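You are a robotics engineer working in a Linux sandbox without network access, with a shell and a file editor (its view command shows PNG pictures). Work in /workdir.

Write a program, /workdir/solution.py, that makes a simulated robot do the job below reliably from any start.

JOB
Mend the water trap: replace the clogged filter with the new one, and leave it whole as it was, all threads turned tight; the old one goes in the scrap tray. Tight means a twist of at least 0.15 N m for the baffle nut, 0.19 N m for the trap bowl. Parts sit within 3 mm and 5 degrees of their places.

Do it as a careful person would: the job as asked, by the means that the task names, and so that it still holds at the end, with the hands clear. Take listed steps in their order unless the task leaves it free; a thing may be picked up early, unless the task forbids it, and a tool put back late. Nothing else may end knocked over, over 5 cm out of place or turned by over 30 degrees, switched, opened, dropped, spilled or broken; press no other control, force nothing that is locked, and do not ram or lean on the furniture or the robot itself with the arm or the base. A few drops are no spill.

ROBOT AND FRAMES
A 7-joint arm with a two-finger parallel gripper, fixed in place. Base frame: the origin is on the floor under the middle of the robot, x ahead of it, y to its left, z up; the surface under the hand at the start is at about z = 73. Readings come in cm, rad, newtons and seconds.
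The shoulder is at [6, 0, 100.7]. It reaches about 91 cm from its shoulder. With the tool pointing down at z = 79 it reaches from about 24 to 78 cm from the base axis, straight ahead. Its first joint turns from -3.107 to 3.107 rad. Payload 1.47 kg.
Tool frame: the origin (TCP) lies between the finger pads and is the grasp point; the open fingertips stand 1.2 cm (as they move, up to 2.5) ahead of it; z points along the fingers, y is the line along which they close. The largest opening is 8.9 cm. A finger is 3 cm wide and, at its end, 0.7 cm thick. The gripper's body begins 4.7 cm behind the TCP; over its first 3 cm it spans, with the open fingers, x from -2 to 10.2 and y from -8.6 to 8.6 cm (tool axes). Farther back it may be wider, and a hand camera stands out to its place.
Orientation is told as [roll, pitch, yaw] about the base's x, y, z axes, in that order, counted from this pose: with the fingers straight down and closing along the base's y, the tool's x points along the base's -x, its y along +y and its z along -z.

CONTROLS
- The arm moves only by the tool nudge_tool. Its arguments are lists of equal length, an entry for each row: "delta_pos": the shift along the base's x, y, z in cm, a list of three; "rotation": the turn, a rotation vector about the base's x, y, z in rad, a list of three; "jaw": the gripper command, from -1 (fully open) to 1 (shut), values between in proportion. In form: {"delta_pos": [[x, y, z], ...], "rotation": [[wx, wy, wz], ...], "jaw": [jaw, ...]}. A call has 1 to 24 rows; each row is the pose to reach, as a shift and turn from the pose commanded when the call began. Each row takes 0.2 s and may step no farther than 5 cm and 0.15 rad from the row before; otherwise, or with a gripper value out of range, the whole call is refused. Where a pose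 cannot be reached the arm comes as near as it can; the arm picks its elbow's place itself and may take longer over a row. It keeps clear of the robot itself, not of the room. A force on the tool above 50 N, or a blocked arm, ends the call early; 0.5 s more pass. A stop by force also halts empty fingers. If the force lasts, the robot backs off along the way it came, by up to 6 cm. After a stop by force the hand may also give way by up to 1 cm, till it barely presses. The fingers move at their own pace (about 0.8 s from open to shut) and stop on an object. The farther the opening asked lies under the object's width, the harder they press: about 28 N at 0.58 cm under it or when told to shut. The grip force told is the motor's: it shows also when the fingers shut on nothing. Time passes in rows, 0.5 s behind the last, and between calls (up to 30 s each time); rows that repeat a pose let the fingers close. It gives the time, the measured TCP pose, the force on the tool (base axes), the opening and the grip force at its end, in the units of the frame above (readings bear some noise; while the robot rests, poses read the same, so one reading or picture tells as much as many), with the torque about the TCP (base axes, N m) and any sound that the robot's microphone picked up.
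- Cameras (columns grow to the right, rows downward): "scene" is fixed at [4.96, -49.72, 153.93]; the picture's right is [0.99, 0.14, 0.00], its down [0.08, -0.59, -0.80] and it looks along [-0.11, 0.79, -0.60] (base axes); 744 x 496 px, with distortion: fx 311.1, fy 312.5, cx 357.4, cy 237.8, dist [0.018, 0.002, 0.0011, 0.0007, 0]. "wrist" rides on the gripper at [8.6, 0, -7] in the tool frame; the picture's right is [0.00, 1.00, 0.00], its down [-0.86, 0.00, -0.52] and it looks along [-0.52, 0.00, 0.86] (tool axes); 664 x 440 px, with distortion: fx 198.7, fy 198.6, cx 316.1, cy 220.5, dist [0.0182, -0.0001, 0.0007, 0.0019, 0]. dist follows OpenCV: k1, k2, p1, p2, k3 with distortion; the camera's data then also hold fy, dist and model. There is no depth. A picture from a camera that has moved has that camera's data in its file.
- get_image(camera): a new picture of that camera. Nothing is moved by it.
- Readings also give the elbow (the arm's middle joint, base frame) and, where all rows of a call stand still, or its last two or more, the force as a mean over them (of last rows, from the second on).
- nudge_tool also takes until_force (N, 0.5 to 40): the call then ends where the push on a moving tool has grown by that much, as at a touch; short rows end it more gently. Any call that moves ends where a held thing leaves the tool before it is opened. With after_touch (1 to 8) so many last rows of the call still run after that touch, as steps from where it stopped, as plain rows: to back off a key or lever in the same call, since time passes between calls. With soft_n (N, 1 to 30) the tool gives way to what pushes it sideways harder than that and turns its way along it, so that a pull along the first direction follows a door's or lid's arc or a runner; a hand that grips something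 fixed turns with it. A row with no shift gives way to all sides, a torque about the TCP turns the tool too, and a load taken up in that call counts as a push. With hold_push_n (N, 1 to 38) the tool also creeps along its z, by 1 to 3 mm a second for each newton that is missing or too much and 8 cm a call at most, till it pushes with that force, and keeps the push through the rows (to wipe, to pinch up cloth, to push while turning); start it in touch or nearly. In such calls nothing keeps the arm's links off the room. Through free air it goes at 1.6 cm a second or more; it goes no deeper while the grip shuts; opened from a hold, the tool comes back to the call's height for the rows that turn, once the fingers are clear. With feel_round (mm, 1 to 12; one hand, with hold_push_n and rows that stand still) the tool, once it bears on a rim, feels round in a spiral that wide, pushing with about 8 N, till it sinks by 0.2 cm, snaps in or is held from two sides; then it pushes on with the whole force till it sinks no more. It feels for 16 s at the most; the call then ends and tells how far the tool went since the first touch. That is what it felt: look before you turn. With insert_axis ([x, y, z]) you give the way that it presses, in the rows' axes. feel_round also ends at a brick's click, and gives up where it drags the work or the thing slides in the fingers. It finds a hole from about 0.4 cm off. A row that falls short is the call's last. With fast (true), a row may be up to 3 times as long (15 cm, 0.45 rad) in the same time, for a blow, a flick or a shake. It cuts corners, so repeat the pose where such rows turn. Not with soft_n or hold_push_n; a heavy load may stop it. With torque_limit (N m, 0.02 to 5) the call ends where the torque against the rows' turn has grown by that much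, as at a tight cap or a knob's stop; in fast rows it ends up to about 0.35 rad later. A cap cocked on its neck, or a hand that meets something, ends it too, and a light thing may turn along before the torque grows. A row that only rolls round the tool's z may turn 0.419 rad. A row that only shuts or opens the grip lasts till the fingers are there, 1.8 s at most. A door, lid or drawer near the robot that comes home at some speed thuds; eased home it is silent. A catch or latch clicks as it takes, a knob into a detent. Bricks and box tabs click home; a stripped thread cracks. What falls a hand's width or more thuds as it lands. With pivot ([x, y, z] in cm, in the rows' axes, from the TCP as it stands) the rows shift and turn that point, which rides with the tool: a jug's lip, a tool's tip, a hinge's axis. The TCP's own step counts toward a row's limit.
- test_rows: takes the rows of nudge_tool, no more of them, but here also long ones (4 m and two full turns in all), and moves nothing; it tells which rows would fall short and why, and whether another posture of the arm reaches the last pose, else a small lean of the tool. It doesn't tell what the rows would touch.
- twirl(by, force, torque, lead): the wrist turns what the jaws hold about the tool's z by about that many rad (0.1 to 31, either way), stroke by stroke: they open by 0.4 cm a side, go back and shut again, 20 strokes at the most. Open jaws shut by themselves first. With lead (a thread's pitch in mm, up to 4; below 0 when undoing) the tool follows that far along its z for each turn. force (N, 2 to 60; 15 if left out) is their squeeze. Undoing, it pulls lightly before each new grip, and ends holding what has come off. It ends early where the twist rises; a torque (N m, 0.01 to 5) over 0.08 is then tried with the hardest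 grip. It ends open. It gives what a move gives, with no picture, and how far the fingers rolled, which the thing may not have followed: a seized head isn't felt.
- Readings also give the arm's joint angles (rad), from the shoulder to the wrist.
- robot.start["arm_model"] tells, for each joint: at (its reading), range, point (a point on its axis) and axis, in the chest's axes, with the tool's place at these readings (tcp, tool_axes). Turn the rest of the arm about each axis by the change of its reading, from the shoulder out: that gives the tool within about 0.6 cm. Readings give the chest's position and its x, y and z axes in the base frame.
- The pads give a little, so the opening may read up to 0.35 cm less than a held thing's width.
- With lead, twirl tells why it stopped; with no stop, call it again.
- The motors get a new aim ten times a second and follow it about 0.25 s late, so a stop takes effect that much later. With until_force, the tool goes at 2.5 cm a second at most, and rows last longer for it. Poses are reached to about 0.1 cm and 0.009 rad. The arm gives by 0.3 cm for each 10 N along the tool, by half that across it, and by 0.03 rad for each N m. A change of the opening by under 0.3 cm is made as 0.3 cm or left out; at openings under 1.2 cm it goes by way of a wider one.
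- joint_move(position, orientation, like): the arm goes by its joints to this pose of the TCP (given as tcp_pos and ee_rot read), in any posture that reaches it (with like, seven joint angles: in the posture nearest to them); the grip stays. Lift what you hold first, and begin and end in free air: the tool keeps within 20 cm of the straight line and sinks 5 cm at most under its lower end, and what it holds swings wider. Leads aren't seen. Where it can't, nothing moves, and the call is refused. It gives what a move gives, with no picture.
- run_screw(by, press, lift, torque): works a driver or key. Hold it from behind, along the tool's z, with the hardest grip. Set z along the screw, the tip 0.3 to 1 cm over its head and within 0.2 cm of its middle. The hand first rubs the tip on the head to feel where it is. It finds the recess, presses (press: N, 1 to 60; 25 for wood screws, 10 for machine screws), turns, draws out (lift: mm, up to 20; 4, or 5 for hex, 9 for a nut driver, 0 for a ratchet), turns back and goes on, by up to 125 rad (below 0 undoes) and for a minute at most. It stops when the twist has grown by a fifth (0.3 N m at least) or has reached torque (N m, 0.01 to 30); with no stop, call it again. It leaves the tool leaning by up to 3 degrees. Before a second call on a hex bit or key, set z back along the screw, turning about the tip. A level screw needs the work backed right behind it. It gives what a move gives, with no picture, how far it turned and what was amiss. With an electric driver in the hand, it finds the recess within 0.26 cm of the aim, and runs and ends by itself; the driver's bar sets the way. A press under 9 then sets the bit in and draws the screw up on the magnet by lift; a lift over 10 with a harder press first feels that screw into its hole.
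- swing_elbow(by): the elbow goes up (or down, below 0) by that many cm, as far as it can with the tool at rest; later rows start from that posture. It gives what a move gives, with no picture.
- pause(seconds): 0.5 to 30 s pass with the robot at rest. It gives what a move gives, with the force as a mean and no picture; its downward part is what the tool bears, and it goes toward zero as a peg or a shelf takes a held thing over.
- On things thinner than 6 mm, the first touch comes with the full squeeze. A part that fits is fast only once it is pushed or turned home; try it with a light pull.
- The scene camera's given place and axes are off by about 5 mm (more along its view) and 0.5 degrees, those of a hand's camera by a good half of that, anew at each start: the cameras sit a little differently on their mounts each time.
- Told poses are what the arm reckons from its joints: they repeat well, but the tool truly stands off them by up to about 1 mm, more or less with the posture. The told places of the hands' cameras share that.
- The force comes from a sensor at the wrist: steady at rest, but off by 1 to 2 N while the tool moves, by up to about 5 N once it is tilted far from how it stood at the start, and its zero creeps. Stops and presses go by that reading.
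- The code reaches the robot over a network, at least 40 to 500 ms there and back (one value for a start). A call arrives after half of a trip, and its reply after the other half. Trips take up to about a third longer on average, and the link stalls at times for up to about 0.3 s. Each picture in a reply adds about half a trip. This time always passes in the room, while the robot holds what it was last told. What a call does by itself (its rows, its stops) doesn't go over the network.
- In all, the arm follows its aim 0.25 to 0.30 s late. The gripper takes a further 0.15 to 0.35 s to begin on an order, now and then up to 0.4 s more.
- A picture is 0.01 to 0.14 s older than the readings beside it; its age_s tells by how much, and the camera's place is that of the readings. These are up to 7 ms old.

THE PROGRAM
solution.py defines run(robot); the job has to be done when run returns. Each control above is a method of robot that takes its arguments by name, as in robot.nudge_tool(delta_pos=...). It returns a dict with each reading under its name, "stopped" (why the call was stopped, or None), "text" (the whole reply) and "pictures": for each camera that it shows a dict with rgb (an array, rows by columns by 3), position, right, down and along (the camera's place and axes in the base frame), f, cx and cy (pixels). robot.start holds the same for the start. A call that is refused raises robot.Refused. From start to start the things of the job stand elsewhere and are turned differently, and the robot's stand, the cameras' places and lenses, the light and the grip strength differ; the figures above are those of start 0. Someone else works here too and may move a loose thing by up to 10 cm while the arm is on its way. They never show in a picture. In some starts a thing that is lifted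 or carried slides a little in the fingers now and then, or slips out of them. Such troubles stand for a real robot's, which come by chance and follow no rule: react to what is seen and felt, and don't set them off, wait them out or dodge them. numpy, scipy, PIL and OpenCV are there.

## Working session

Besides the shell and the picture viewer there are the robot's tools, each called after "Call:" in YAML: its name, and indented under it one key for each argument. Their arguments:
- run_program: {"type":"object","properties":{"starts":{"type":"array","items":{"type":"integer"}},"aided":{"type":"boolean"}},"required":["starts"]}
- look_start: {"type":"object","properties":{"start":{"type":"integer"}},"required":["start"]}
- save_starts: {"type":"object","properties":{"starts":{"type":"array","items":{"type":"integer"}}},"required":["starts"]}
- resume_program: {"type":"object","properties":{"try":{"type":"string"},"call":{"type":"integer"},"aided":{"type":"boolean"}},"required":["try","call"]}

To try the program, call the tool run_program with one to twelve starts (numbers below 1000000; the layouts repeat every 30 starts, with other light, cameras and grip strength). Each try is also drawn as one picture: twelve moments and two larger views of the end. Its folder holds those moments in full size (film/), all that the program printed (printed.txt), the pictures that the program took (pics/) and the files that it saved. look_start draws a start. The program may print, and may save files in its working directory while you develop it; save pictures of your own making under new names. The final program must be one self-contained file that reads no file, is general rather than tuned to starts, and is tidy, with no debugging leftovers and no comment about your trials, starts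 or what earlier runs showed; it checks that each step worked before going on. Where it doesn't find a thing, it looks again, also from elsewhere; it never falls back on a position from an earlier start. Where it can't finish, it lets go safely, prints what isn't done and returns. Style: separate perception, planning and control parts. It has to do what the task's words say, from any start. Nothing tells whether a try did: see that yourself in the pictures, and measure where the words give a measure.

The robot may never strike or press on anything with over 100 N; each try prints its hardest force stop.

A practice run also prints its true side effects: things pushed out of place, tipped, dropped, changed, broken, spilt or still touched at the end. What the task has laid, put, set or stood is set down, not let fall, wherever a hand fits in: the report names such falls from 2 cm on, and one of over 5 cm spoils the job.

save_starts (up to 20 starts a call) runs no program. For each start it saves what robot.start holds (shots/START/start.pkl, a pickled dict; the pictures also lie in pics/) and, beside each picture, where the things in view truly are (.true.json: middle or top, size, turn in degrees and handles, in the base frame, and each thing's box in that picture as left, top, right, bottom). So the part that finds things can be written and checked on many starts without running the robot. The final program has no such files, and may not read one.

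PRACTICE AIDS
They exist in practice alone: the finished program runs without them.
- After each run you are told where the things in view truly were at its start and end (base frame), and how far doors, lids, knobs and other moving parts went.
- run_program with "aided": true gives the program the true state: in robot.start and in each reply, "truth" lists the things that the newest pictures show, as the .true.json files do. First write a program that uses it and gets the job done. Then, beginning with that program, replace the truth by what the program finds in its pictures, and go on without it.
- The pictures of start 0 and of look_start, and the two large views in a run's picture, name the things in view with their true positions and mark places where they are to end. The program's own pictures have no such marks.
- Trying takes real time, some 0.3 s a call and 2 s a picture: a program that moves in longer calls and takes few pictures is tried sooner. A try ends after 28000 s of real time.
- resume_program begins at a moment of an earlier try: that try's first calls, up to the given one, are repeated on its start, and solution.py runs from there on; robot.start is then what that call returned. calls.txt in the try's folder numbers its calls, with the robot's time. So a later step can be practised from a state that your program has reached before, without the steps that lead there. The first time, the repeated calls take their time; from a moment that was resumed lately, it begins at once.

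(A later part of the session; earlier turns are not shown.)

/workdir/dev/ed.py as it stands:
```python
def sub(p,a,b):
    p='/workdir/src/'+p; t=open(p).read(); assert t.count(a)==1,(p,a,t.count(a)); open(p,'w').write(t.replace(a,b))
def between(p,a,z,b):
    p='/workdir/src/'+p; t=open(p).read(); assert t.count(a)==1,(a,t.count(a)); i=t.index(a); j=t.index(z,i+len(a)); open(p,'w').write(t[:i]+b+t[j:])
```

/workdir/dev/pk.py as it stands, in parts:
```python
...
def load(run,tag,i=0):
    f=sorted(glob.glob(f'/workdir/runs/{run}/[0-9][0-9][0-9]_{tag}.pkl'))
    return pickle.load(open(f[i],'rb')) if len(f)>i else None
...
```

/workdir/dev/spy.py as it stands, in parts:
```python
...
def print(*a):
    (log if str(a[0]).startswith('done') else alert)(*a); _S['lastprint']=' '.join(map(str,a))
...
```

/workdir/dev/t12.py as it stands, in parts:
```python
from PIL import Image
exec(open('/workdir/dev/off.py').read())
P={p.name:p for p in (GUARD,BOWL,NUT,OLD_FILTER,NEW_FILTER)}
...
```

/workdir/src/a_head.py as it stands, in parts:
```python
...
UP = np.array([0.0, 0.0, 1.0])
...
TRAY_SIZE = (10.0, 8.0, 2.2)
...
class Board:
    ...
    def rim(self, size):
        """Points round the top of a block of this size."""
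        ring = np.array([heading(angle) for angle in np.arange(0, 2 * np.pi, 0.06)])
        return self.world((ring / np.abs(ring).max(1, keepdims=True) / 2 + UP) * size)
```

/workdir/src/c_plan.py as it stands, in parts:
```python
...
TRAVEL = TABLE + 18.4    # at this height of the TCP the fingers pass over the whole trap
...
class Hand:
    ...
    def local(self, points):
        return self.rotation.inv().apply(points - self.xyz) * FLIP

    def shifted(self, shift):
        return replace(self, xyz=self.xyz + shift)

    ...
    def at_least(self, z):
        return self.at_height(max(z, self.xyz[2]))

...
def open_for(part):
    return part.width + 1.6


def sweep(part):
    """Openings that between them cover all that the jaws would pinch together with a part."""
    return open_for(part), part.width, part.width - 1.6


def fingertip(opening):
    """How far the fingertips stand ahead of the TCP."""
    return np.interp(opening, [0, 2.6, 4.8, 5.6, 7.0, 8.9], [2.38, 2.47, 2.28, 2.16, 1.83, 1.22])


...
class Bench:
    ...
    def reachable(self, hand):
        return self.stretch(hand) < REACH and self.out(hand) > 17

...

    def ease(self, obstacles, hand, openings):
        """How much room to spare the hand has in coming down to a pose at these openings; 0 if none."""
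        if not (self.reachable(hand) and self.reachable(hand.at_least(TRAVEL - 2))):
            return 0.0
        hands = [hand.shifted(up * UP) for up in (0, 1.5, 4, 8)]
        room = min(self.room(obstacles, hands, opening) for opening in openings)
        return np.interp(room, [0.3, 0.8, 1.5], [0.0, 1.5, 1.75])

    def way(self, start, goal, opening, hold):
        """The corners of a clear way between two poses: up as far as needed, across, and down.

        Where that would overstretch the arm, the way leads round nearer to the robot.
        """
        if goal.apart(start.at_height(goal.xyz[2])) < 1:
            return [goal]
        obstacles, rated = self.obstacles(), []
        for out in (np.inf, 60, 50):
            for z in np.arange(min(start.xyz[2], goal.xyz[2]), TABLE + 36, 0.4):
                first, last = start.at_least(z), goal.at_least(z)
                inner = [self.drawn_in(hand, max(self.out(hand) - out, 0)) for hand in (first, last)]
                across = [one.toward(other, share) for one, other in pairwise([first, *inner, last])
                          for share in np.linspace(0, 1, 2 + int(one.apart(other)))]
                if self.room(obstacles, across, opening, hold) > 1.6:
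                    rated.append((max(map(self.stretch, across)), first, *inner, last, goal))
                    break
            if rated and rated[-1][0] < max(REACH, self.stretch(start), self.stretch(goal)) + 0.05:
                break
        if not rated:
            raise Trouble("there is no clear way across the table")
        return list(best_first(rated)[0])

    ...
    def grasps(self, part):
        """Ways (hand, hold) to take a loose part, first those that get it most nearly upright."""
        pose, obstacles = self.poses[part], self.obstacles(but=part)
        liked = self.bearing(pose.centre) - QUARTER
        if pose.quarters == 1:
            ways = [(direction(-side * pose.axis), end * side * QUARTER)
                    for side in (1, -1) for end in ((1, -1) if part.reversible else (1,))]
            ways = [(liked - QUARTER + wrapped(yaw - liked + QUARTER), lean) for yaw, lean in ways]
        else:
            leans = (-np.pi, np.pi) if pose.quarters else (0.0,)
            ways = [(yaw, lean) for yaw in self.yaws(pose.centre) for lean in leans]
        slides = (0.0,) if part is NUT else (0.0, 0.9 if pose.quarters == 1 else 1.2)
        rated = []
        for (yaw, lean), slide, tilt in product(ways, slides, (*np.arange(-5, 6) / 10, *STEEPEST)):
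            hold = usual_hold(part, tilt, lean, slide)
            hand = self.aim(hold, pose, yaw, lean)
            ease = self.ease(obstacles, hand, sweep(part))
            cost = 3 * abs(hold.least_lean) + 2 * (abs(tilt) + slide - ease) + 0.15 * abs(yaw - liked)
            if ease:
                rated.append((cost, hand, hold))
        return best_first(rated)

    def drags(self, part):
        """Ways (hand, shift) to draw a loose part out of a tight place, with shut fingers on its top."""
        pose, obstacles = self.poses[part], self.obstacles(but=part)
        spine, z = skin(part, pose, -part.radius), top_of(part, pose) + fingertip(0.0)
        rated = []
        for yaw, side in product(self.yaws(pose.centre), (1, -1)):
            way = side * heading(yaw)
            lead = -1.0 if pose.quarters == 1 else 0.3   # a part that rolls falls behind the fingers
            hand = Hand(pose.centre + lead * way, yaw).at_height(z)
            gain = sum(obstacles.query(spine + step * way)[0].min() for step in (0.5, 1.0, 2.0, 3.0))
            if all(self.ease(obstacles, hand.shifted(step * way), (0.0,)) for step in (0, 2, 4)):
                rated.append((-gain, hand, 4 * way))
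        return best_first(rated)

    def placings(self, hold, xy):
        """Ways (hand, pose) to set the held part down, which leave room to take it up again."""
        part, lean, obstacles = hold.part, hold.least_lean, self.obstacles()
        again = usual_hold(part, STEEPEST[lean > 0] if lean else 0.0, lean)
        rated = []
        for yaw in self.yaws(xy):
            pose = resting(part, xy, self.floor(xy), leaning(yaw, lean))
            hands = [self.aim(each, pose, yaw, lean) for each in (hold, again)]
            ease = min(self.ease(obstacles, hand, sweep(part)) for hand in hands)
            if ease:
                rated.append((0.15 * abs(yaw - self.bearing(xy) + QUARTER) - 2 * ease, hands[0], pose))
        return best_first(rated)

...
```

```bash
cd /workdir; cat > /tmp/p.py <<'EOF'
import sys; sys.path.insert(0,'/workdir/dev')
from ed import *
between('c_plan.py','def sweep(part):','def fingertip','')
between('c_plan.py','    def ease(self','    def way(self','''    def ease(self, obstacles, hand, opening):
        """How much room to spare the hand has in coming down to a pose; 0 if it cannot."""
        if not (self.reachable(hand) and self.reachable(hand.at_least(TRAVEL - 2))):
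            return 0.0
        room = self.room(obstacles, [hand.shifted(up * UP) for up in (0, 1.5, 4, 8)], opening)
        return np.interp(room, [0.2, 0.8, 1.5], [0.0, 1.5, 1.75])

    def pinches_tray(self, hand, part):
        """Whether the tray's wall would come between the jaws along with the part."""
        x, y, z = hand.local(self.tray.rim(TRAY_SIZE)).T
        return np.any((np.abs(x) < 1.8) & (np.abs(y) < open_for(part) / 2) & (z < fingertip(part.width)))

''')
sub('c_plan.py','''            ease = self.ease(obstacles, hand, sweep(part))
''','''            ease = self.ease(obstacles, hand, open_for(part))
''')
sub('c_plan.py','''            if ease:
                rated.append((cost, hand, hold))''','''            if ease and not self.pinches_tray(hand, part):
                rated.append((cost, hand, hold))''')
sub('c_plan.py','hand, sweep(part)) for hand','hand, open_for(part)) for hand')
sub('c_plan.py','hand.shifted(step * way), (0.0,))','hand.shifted(step * way), 0.0)')
EOF
python3 /tmp/p.py; grep -v "^ *[0-9.]* ##" runs/031_start76/log.txt | awk '$1>445 && $1<475' | cut -c1-190 | head -40; python3 - <<'EOF'
import pickle,glob
for f in sorted(glob.glob('/workdir/runs/031_start76/*.pkl')):
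    d=pickle.load(open(f,'rb'))
    if 440<d['last']['clock']<490: print(f[-45:],d['last']['clock'],d['last']['tcp_pos'],d['last']['ee_rot'],d['last']['joint angles'])
EOF
grep -c draw_out runs/031*/log.txt
```

```text
 445.3      265 nudge 10  [56.57, 34.75, 83.18] [0.948, -2.164] F [0.4, -1.0, -1.1] M 0.14 o 4.02 q7 -1.916  
 445.3 >>>>> sight.bafflenut call 265
 445.3    = sight True [57.64 36.41 74.41] [-0.53 -0.8  -0.27] 0.79 err [-0.16 -0.19  0.11]
 447.0      267 nudge 3  [56.67, 34.87, 80.1] [0.956, -2.146] F [0.6, -1.1, -0.8] M 0.16 o 4.02 q7 -1.904  
 447.0 >>>>> sight.bafflenut call 267
 447.0    = sight True [57.63 36.46 74.41] [-0.51 -0.81 -0.27] 0.84 err [-0.17 -0.14  0.11]
 447.0    = approach Hand(xyz=array([56.59, 34.8 , 75.9 ]), yaw=np.float64(-2.1343951023931957), tilt=-0.9507963267948966)
 450.0      269 nudge 9 {'until_force': 6} [56.51, 34.77, 75.86] [0.955, -2.138] F [0.7, -0.9, -1.1] M 0.16 o 4.02 q7 -1.915  
 451.0      270 nudge 2  [56.57, 34.75, 75.93] [0.946, -2.142] F [0.7, -1.0, -1.0] M 0.16 o 4.02 q7 -1.916  
 452.1      271 nudge 2  [56.63, 34.85, 75.91] [0.946, -2.119] F [0.3, -0.9, -1.4] M 0.11 o 4.02 q7 -1.922  
 453.1      272 nudge 2  [56.6, 34.77, 75.91] [0.958, -2.147] F [0.4, -0.8, -1.2] M 0.12 o 4.02 q7 -1.913  
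 454.7      273 nudge 2  [56.6, 34.79, 75.95] [0.96, -2.147] F [0.42, -0.8, -0.52] M 0.1 o 2.42 q7 -1.913  
 454.7 >>> put_aside call 273
 456.7      274 nudge 7  [56.56, 34.76, 91.37] [0.955, -2.147] F [0.5, -0.7, -0.9] M 0.12 o 2.42 q7 -1.932  
 456.7   in hand baffle nut [-0.05 -0.01 -2.79] 100
 458.8      275 nudge 7  [46.04, 34.78, 104.91] [0.955, -2.145] F [0.5, -1.1, -1.4] M 0.14 o 2.42 q7 -1.164  
 458.8 > recover.bafflenut call 275
 458.8 >> empty_hand call 275
 458.8 >>> put_aside call 275
 463.1      277 nudge 17  [36.28, 17.44, 86.22] [-0.62, -1.091] F [1.2, -0.8, 0.7] M -0.05 o 2.42 q7 -0.752  
 463.1 >>>> put_down call 278
 464.8      279 nudge 4  [36.25, 17.37, 80.11] [-0.619, -1.092] F [1.3, -0.6, 0.5] M -0.08 o 2.42 q7 -0.681  
 468.5      280 nudge 18 {'until_force': 3} [36.27, 17.4, 76.22] [-0.619, -1.092] F [1.2, -0.7, 0.4] M -0.05 o 2.42 q7 -0.642 in row 16: the force on the tool changed by as much  
 469.9      281 nudge 2  [36.28, 17.39, 76.22] [-0.619, -1.092] F [1.21, -0.62, 0.53] M -0.09 o 4.02 q7 -0.642  
 471.1      282 nudge 3  [36.24, 17.35, 81.27] [-0.625, -1.098] F [1.6, -0.8, 0.2] M -0.08 o 4.02 q7 -0.684  
 471.1 >>>>> sight.bafflenut call 282
 471.1    = sight True [36.86 15.93 73.75] [0. 0. 1.] 1.3 err [-0.04 -0.07  0.05]
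 471.1 > refit.bafflenut call 283
 471.1 >> get.bafflenut call 283
 471.1 >>> make_room.bafflenut call 283
 471.1 >>> pick_up.bafflenut call 284
 473.3      285 nudge 2  [36.24, 17.35, 81.24] [-0.625, -1.098] F [1.57, -0.75, 0.27] M -0.09 o 4.02 q7 -0.684  
 473.3 >>>> approach call 286
rt76/032_recover.bafflenut-find.bafflenut.pkl 440.8 [57.88, 36.49, 91.4] [-0.002, 0.002, -1.789] [0.564, 0.613, 0.068, 1.34, -0.04, 1.189, -0.719]
/031_start76/033_approach-sight.bafflenut.pkl 445.3 [56.57, 34.75, 83.18] [-0.005, 0.948, -2.164] [-0.524, 1.23, 1.386, 2.161, 0.824, -0.592, -1.916]
/031_start76/034_approach-sight.bafflenut.pkl 447.0 [56.67, 34.87, 80.1] [0.005, 0.956, -2.146] [-0.515, 1.323, 1.34, 2.155, 0.703, -0.611, -1.904]
runs/031_start76/035_empty_hand-put_aside.pkl 463.1 [36.28, 17.44, 86.22] [-0.002, -0.62, -1.091] [-1.861, 0.066, 2.71, 2.484, -0.688, 1.091, -0.752]
/031_start76/036_put_down-sight.bafflenut.pkl 471.1 [36.24, 17.35, 81.27] [0.007, -0.625, -1.098] [-1.763, -0.077, 2.592, 2.515, -0.703, 0.927, -0.684]
/031_start76/037_approach-sight.bafflenut.pkl 476.0 [36.88, 15.99, 81.27] [-0.004, 0.0, -1.098] [-1.895, 0.152, 2.347, 2.667, -0.195, 0.593, -1.422]
/031_start76/038_approach-sight.bafflenut.pkl 477.6 [36.91, 15.83, 78.24] [0.0, 0.003, -1.098] [-1.827, 0.021, 2.293, 2.691, -0.026, 0.464, -1.555]
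runs/031_start71/log.txt:0
runs/031_start72/log.txt:0
runs/031_start73/log.txt:0
runs/031_start75/log.txt:4
runs/031_start76/log.txt:0
runs/031_start78/log.txt:0
runs/031_start80/log.txt:0
runs/031_start81/log.txt:0
runs/031_start83/log.txt:0
runs/031_start97/log.txt:0
```

```bash
cd /workdir; python3 - <<'EOF'
import pickle,glob
n=0
for r in sorted(glob.glob('/workdir/runs/0[23]*_start*')):
    out=[]
    for f in sorted(glob.glob(r+'/*.pkl')):
        try: d=pickle.load(open(f,'rb'))
        except: continue
        q=d['last']['joint angles']
        if q[5]<0 or abs(q[2])>1.3 or abs(q[4])>1.5: out.append((f.split('/')[-1][:34],d['last']['tcp_pos'],d['last']['ee_rot'][1:],q))
    if out:
        print(r[-14:],len(out))
        for o in out[:1]+out[2:3]+out[-1:]: print('   ',*o)
EOF
```

```text
ns/020_start66 2
    067_get.bowlguard-put_aside.pkl [61.18, -6.27, 86.58] [0.951, 2.215] [0.091, 0.288, 0.009, 2.194, -1.539, 0.771, 2.29]
    068_put_down-sight.bowlguard.pkl [61.2, -6.3, 84.86] [0.951, 2.215] [0.096, 0.33, 0.003, 2.187, -1.578, 0.77, 2.342]
ns/020_start72 6
    068_get.bowlguard-put_aside.pkl [60.41, 7.26, 88.53] [0.948, -2.372] [-1.344, 0.951, 1.204, 2.335, -1.093, -0.037, -0.195]
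    070_pick_up.bowlguard-sight.bowlgu [61.12, 8.1, 86.41] [0.002, -1.422] [-0.873, 0.998, 1.388, 1.759, -1.028, 1.309, -0.958]
    074_scrapped.cloggedfilter-sight.c [51.07, 20.0, 89.94] [0.007, 0.016] [-0.826, 1.047, 1.639, 1.967, -1.054, 1.435, -2.035]
ns/020_start79 10
    062_get.bowlguard-put_aside.pkl [56.95, -4.6, 86.56] [0.951, 2.726] [-0.389, 0.443, 0.658, 2.525, 0.874, -0.946, -0.457]
    064_sight.bowlguard-find.bowlguard [57.43, -8.71, 91.43] [0.001, -1.067] [-1.323, 1.019, 1.599, 1.841, -1.028, 1.45, -1.581]
    074_scrapped.cloggedfilter-sight.c [55.11, 8.52, 89.99] [0.005, -0.23] [-1.058, 1.011, 1.611, 1.95, -1.028, 1.407, -2.054]
ns/021_start61 1
    066_recover.trapbowl-find.trapbowl [34.95, 24.99, 102.05] [-0.002, 0.311] [-1.239, 0.637, 2.204, 2.187, -0.51, 1.389, -2.283]
    066_recover.trapbowl-find.trapbowl [34.95, 24.99, 102.05] [-0.002, 0.311] [-1.239, 0.637, 2.204, 2.187, -0.51, 1.389, -2.283]
ns/021_start70 2
    034_pick_up.bafflenut-sight.baffle [44.33, 18.47, 83.31] [-0.618, 0.435] [-0.295, 0.07, 0.663, 2.423, -2.82, -0.051, -0.401]
    035_pick_up.bafflenut-sight.baffle [44.1, 18.18, 80.39] [-0.623, 0.414] [-0.225, 0.133, 0.581, 2.475, -2.693, 0.075, -0.541]
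ns/021_start74 2
    032_get.cloggedfilter-put_aside.pk [63.64, 17.7, 86.31] [0.948, -2.358] [0.077, 0.356, 0.164, 2.096, 1.92, 0.431, -2.346]
    033_put_down-sight.cloggedfilter.p [63.68, 17.71, 83.0] [0.949, -2.358] [0.099, 0.433, 0.131, 2.075, 2.018, 0.463, -2.461]
ns/021_start97 23
    025_pick_up.newfilter-sight.newfil [87.6, 21.41, 83.38] [0.953, -2.88] [0.271, 1.147, 0.002, 1.136, 0.131, -0.094, -0.124]
    027_get.newfilter-put_aside.pkl [50.46, -4.05, 86.27] [0.951, -1.635] [-1.627, 0.979, 1.302, 2.128, -0.028, 0.997, -1.82]
    088_recover.trapbowl-find.trapbowl [34.89, 19.9, 102.08] [0.0, 0.202] [-1.096, 1.044, 2.201, 2.236, -0.777, 1.658, -1.991]
ns/026_start62 15
    032_approach-sight.trapbowl.pkl [45.43, 11.53, 81.77] [-0.623, 0.86] [0.072, -0.023, 0.185, 2.646, 1.609, 0.347, 1.019]
    051_put_down-sight.bafflenut.pkl [38.19, 9.93, 81.12] [0.946, -1.709] [1.307, -1.021, -1.792, 2.796, -0.234, 0.445, -1.646]
    064_scrapped.cloggedfilter-sight.c [46.54, 25.13, 90.0] [-0.002, 0.154] [2.393, -1.035, -1.471, 2.039, -1.049, 1.415, -2.021]
ns/026_start64 8
    050_approach-sight.bafflenut.pkl [44.82, 8.19, 83.36] [-0.616, -1.071] [-1.129, -0.443, 1.604, 2.566, -0.326, 0.565, -1.311]
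    052_get.bafflenut-put_aside.pkl [46.3, 5.34, 85.92] [0.946, -1.389] [-2.63, -0.422, 2.271, 2.162, 1.044, 1.56, -2.676]
    073_scrapped.cloggedfilter-sight.c [45.19, 21.88, 90.02] [0.002, 0.115] [-0.958, 0.218, 1.511, 2.218, -0.278, 0.932, -2.536]
ns/026_start65 1
    058_get.trapbowl-put_aside.pkl [37.24, 18.93, 88.12] [0.953, -1.785] [-0.23, -0.319, 0.374, 2.82, 1.501, 0.979, -2.374]
    058_get.trapbowl-put_aside.pkl [37.24, 18.93, 88.12] [0.953, -1.785] [-0.23, -0.319, 0.374, 2.82, 1.501, 0.979, -2.374]
ns/026_start71 23
    026_approach-sight.cloggedfilter.p [50.35, 18.54, 82.49] [0.949, 2.199] [1.37, 1.107, -0.822, 1.508, 2.885, -0.956, -1.196]
    028_recover.cloggedfilter-sight_on [59.27, 19.58, 91.34] [0.318, -2.203] [-0.284, 1.515, 1.963, 1.306, 1.496, -1.648, -3.065]
    048_get.cloggedfilter-put_aside.pk [41.79, 32.58, 86.3] [0.949, -1.429] [-0.806, 0.553, 1.321, 2.407, 0.93, 0.473, -2.142]
ns/026_start84 8
    035_get.bafflenut-put_aside.pkl [37.25, 18.87, 85.89] [0.953, -1.447] [1.531, -1.293, -1.696, 2.704, -0.642, 0.618, -1.21]
    037_approach-sight.bafflenut.pkl [37.04, 20.61, 81.28] [-0.002, -0.984] [2.094, -0.593, -1.543, 2.529, -0.855, 0.836, -0.946]
    053_approach-sight.trapbowl.pkl [58.2, 20.18, 81.54] [0.953, -2.256] [-0.176, 0.41, 0.459, 2.206, 2.065, 0.442, -2.656]
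s/030_start119 1
    035_approach-sight.cloggedfilter.p [50.3, -17.89, 79.76] [-0.623, 0.278] [-0.323, 0.222, -0.113, 2.407, 1.543, 0.412, 1.004]
    035_approach-sight.cloggedfilter.p [50.3, -17.89, 79.76] [-0.623, 0.278] [-0.323, 0.222, -0.113, 2.407, 1.543, 0.412, 1.004]
ns/030_start71 21
    047_scrap.cloggedfilter-find_tray. [42.1, -4.0, 102.06] [0.002, -0.509] [-1.897, 0.876, 2.183, 2.213, -0.682, 1.546, -2.103]
    052_scrap.cloggedfilter-scrapped.c [41.7, 34.62, 90.01] [-0.002, 0.37] [-0.428, 0.565, 1.36, 2.009, -0.634, 1.091, -2.292]
    076_empty_hand-put_aside.pkl [41.52, 34.5, 86.96] [-0.002, -0.799] [-0.429, 0.728, 1.388, 2.03, -0.815, 1.117, -1.007]
ns/030_start79 1
    035_approach-sight.cloggedfilter.p [56.84, 27.2, 82.81] [-0.618, 0.463] [0.602, 0.377, -0.192, 2.306, -0.464, -0.173, -2.676]
    035_approach-sight.cloggedfilter.p [56.84, 27.2, 82.81] [-0.618, 0.463] [0.602, 0.377, -0.192, 2.306, -0.464, -0.173, -2.676]
ns/031_start71 2
    044_approach-sight.cloggedfilter.p [57.14, -2.84, 82.6] [0.951, -3.116] [0.257, 0.213, -0.309, 2.396, 2.923, 0.422, -2.93]
    045_approach-sight.cloggedfilter.p [56.99, -2.76, 79.48] [0.954, -3.128] [0.391, 0.316, -0.436, 2.412, 2.904, 0.532, -2.852]
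ns/031_start72 17
    077_approach-sight.bafflenut.pkl [47.28, 7.6, 83.12] [0.949, 1.759] [-1.379, -0.941, 1.894, 2.243, -0.005, 0.909, 1.899]
    079_get.bafflenut-put_aside.pkl [49.59, 6.75, 86.09] [-0.623, -0.974] [-2.147, -0.042, 2.519, 2.423, -0.916, 0.766, -1.086]
    093_scrapped.cloggedfilter-sight.c [51.04, 20.06, 89.84] [0.003, 0.019] [-1.646, -0.358, 1.979, 2.044, 0.393, 0.991, -3.026]
ns/031_start76 19
    033_approach-sight.bafflenut.pkl [56.57, 34.75, 83.18] [0.948, -2.164] [-0.524, 1.23, 1.386, 2.161, 0.824, -0.592, -1.916]
    035_empty_hand-put_aside.pkl [36.28, 17.44, 86.22] [-0.62, -1.091] [-1.861, 0.066, 2.71, 2.484, -0.688, 1.091, -0.752]
    064_scrapped.cloggedfilter-sight.c [50.97, 20.02, 90.03] [-0.005, 0.012] [-0.833, 0.653, 1.445, 2.021, -0.726, 1.138, -2.222]
ns/031_start81 7
    127_sight.cloggedfilter-find.clogg [42.15, 0.96, 101.96] [0.0, -0.373] [-1.861, 0.803, 2.217, 2.236, -0.611, 1.477, -2.171]
    129_sight.cloggedfilter-find.clogg [34.17, 12.24, 91.41] [0.003, -1.988] [-2.135, 0.599, 2.573, 2.662, -0.361, 1.028, -0.44]
    133_sight.cloggedfilter-find.clogg [30.04, 25.09, 102.05] [0.004, 0.405] [-1.717, 0.52, 2.635, 2.307, -0.246, 1.306, -2.506]
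ns/031_start83 2
    033_approach-sight.bafflenut.pkl [57.5, 9.8, 83.37] [-0.618, 0.037] [-0.045, 0.255, 0.096, 2.274, -1.737, 0.026, -1.408]
    034_approach-sight.bafflenut.pkl [57.07, 9.85, 80.32] [-0.621, 0.068] [-0.119, 0.342, 0.194, 2.217, -2.093, 0.065, -1.087]
ns/031_start97 14
    037_approach-sight.bafflenut.pkl [60.2, 24.22, 81.67] [-0.625, 0.897] [1.122, 0.585, -0.798, 2.053, 1.609, 0.602, 1.384]
    058_approach-sight.trapbowl.pkl [43.34, 14.32, 81.74] [-0.621, 0.925] [0.339, -0.054, 0.012, 2.683, 1.655, 0.321, 1.0]
    070_scrapped.cloggedfilter-sight.c [52.43, 23.05, 89.91] [-0.007, 0.058] [2.438, -0.932, -1.62, 1.888, -0.974, 1.344, -2.1]
```

```bash
cd /workdir && ls && wc -l src/*.py && cat src/a_head.py
```

```text
dev
log.txt
pics
runs
sheets.py
shots
solution.py
src
src_v1
start0
tab.py
  141 src/a_head.py
  357 src/b_percep.py
  404 src/c_plan.py
  141 src/d_ctrl.py
  569 src/e_job.py
 1612 total
"""Mend the water trap: take it apart, swap the filter, and put it together again.

Lengths are in cm, angles in rad, forces in N and twists in N m, all in the base frame.
The file has four parts: what is known of the things, perception, planning and control.
"""
from copy import copy
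from dataclasses import dataclass, field, replace
from functools import cached_property, partial
from itertools import pairwise, product

import cv2
import numpy as np
from scipy.ndimage import distance_transform_edt
from scipy.optimize import least_squares
from scipy.spatial import cKDTree
from scipy.spatial.transform import Rotation

# ======================================================================================
# The things of the job
# ======================================================================================

TABLE = 73.0
UP = np.array([0.0, 0.0, 1.0])
QUARTER = np.pi / 2


@dataclass(frozen=True)
class Part:
    """A round part. Heights count from its foot, along its axis."""
    name: str
    profile: tuple   # (radius, height) of the circles that span its body
    rings: tuple     # (radius, height, side) of further edges; side 0 shows from both ends
    colours: tuple
    height: float
    seat: float      # height of its foot over the table when it is fitted
    grasp: float     # height of the TCP over its foot when it is held
    width: float     # what the jaws close on
    pitch: float = 0.0
    turns: float = 0.0
    twist: float = 0.0   # the twist to turn it to, with a margin over what counts as tight
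    droop: float = 0.0   # how far its top points down when it lies on its side
    ends: tuple = (1,)   # (1, -1) if it can stand on its top and looks different then
    reversible: bool = False
    brass: tuple = ()    # (radius, height) of circles on which it is brass-coloured

    @property
    def radius(self):
        return max(r for r, _ in self.profile)


GUARD = Part("bowl guard", ((2.8, 0.0), (2.8, 7.2)),
             ((2.8, 7.2, 1), (2.5, 7.2, 1), (2.8, 0.0, -1), (2.5, 0.0, -1)),
             ("blue",), height=7.2, seat=4.4, grasp=6.0, width=5.6)
BOWL = Part("trap bowl", ((2.4, 0.0), (2.4, 6.8), (2.1, 7.6), (1.4, 8.2)),
            ((2.2, 0.5, 0), (0.5, 8.25, 1), (0.5, 9.1, 1), (0.3, 9.6, 1)),
            ("glass", "grime", "black"), height=9.6, seat=5.0, grasp=5.6, width=4.8,
            pitch=0.2, turns=3.0, twist=0.33, brass=((0.25, 8.7), (0.25, 9.0)))
NUT = Part("baffle nut", ((1.6, 0.0), (1.6, 0.25), (1.25, 1.5)), ((0.28, 1.5, 1),),
           ("black",), height=1.5, seat=9.6, grasp=2.95, width=2.4,
           pitch=0.1, turns=5.0, twist=0.25, droop=0.27, ends=(1, -1))
NEW_FILTER = Part("new filter", ((1.3, 0.0), (1.3, 3.4)),
                  ((1.3, 3.4, 1), (0.6, 3.4, 1), (1.3, 0.0, -1), (0.6, 0.0, -1)),
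                  ("white", "brass"), height=3.4, seat=6.2, grasp=3.9, width=2.6,
                  reversible=True, brass=((1.25, 0.9), (1.25, 1.7), (1.25, 2.5)))
OLD_FILTER = replace(NEW_FILTER, name="clogged filter", colours=("black", "glass", "grime", "rust"), brass=())

SLOTS = 6   # in the guard's wall
# The bare trap as blocks (depth, width, height): cradle, rails, ports, body, collar and stem.
TRAP_BLOCKS = ((10.2, 9.6, 1.0), (8.4, 7.2, 2.0), (1.4, 10.4, 3.4), (5.8, 5.8, 4.4), (4.0, 4.0, 6.0),
               (1.0, 1.0, 8.0), (1.0, 1.0, 10.1))
TRAY_SIZE = (10.0, 8.0, 2.2)
TRAY_FLOOR = 0.4
LEAFLET_SIZE = (42.0, 13.5, 26.5)   # width, how far its top leans back, height


@dataclass
class Pose:
    """Where a round part is: its middle and the way from its foot to its top."""
    centre: np.ndarray
    axis: np.ndarray = field(default_factory=UP.copy)
    score: float = 0.0
    spin: float = 0.0   # of the guard: the way that one of its slots faces

    @property
    def quarters(self):
        """0 if it is upright, 1 if it lies on its side and 2 if it stands on its top."""
        return round(np.arccos(np.clip(self.axis[2], -1, 1)) / QUARTER)


def unit(vector):
    return vector / np.linalg.norm(vector, axis=-1, keepdims=True)


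def heading(angle):
    return np.array([np.cos(angle), np.sin(angle), 0.0])


def direction(vector):
    return np.arctan2(vector[1], vector[0])


def wrapped(angle, period=2 * np.pi):
    return (angle + period / 2) % period - period / 2


def circles(part, pose, spec, count):
    """Points on the part's circles (radius, height, ...), as an array [circle, point, xyz]."""
    first = unit(np.cross(pose.axis, [1.0, 0.0, 0.0] if abs(pose.axis[2]) > 0.7 else UP))
    angles = np.linspace(0, 2 * np.pi, count, endpoint=False)[:, None]
    round_ = np.cos(angles) * first + np.sin(angles) * np.cross(pose.axis, first)
    return np.array([pose.centre + (h - part.height / 2) * pose.axis + r * round_
                     for r, h, *_ in spec]).reshape(-1, count, 3)


def resting(part, xy, floor=TABLE, axis=UP):
    """The pose of a part that stands or lies on a floor."""
    depth = max(r * np.hypot(*axis[:2]) + (part.height / 2 - h) * axis[2] for r, h in part.profile)
    return Pose(np.array([xy[0], xy[1], floor + depth]), axis)


@dataclass
class Board:
    """Where a thing with straight edges stands: a point on the table and its turn."""
    xy: np.ndarray
    yaw: float
    score: float = 0.0

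    def world(self, local):
        return Rotation.from_euler("z", self.yaw).apply(local) + [*self.xy, TABLE]

    def local(self, xy):
        return (xy - self.xy) @ Rotation.from_euler("z", self.yaw).as_matrix()[:2, :2]

    def covers(self, size, xy, margin=0.0):
        return np.all(np.abs(self.local(xy)) < np.divide(size[:2], 2) + margin, axis=-1)

    def rim(self, size):
        """Points round the top of a block of this size."""
        ring = np.array([heading(angle) for angle in np.arange(0, 2 * np.pi, 0.06)])
        return self.world((ring / np.abs(ring).max(1, keepdims=True) / 2 + UP) * size)
```

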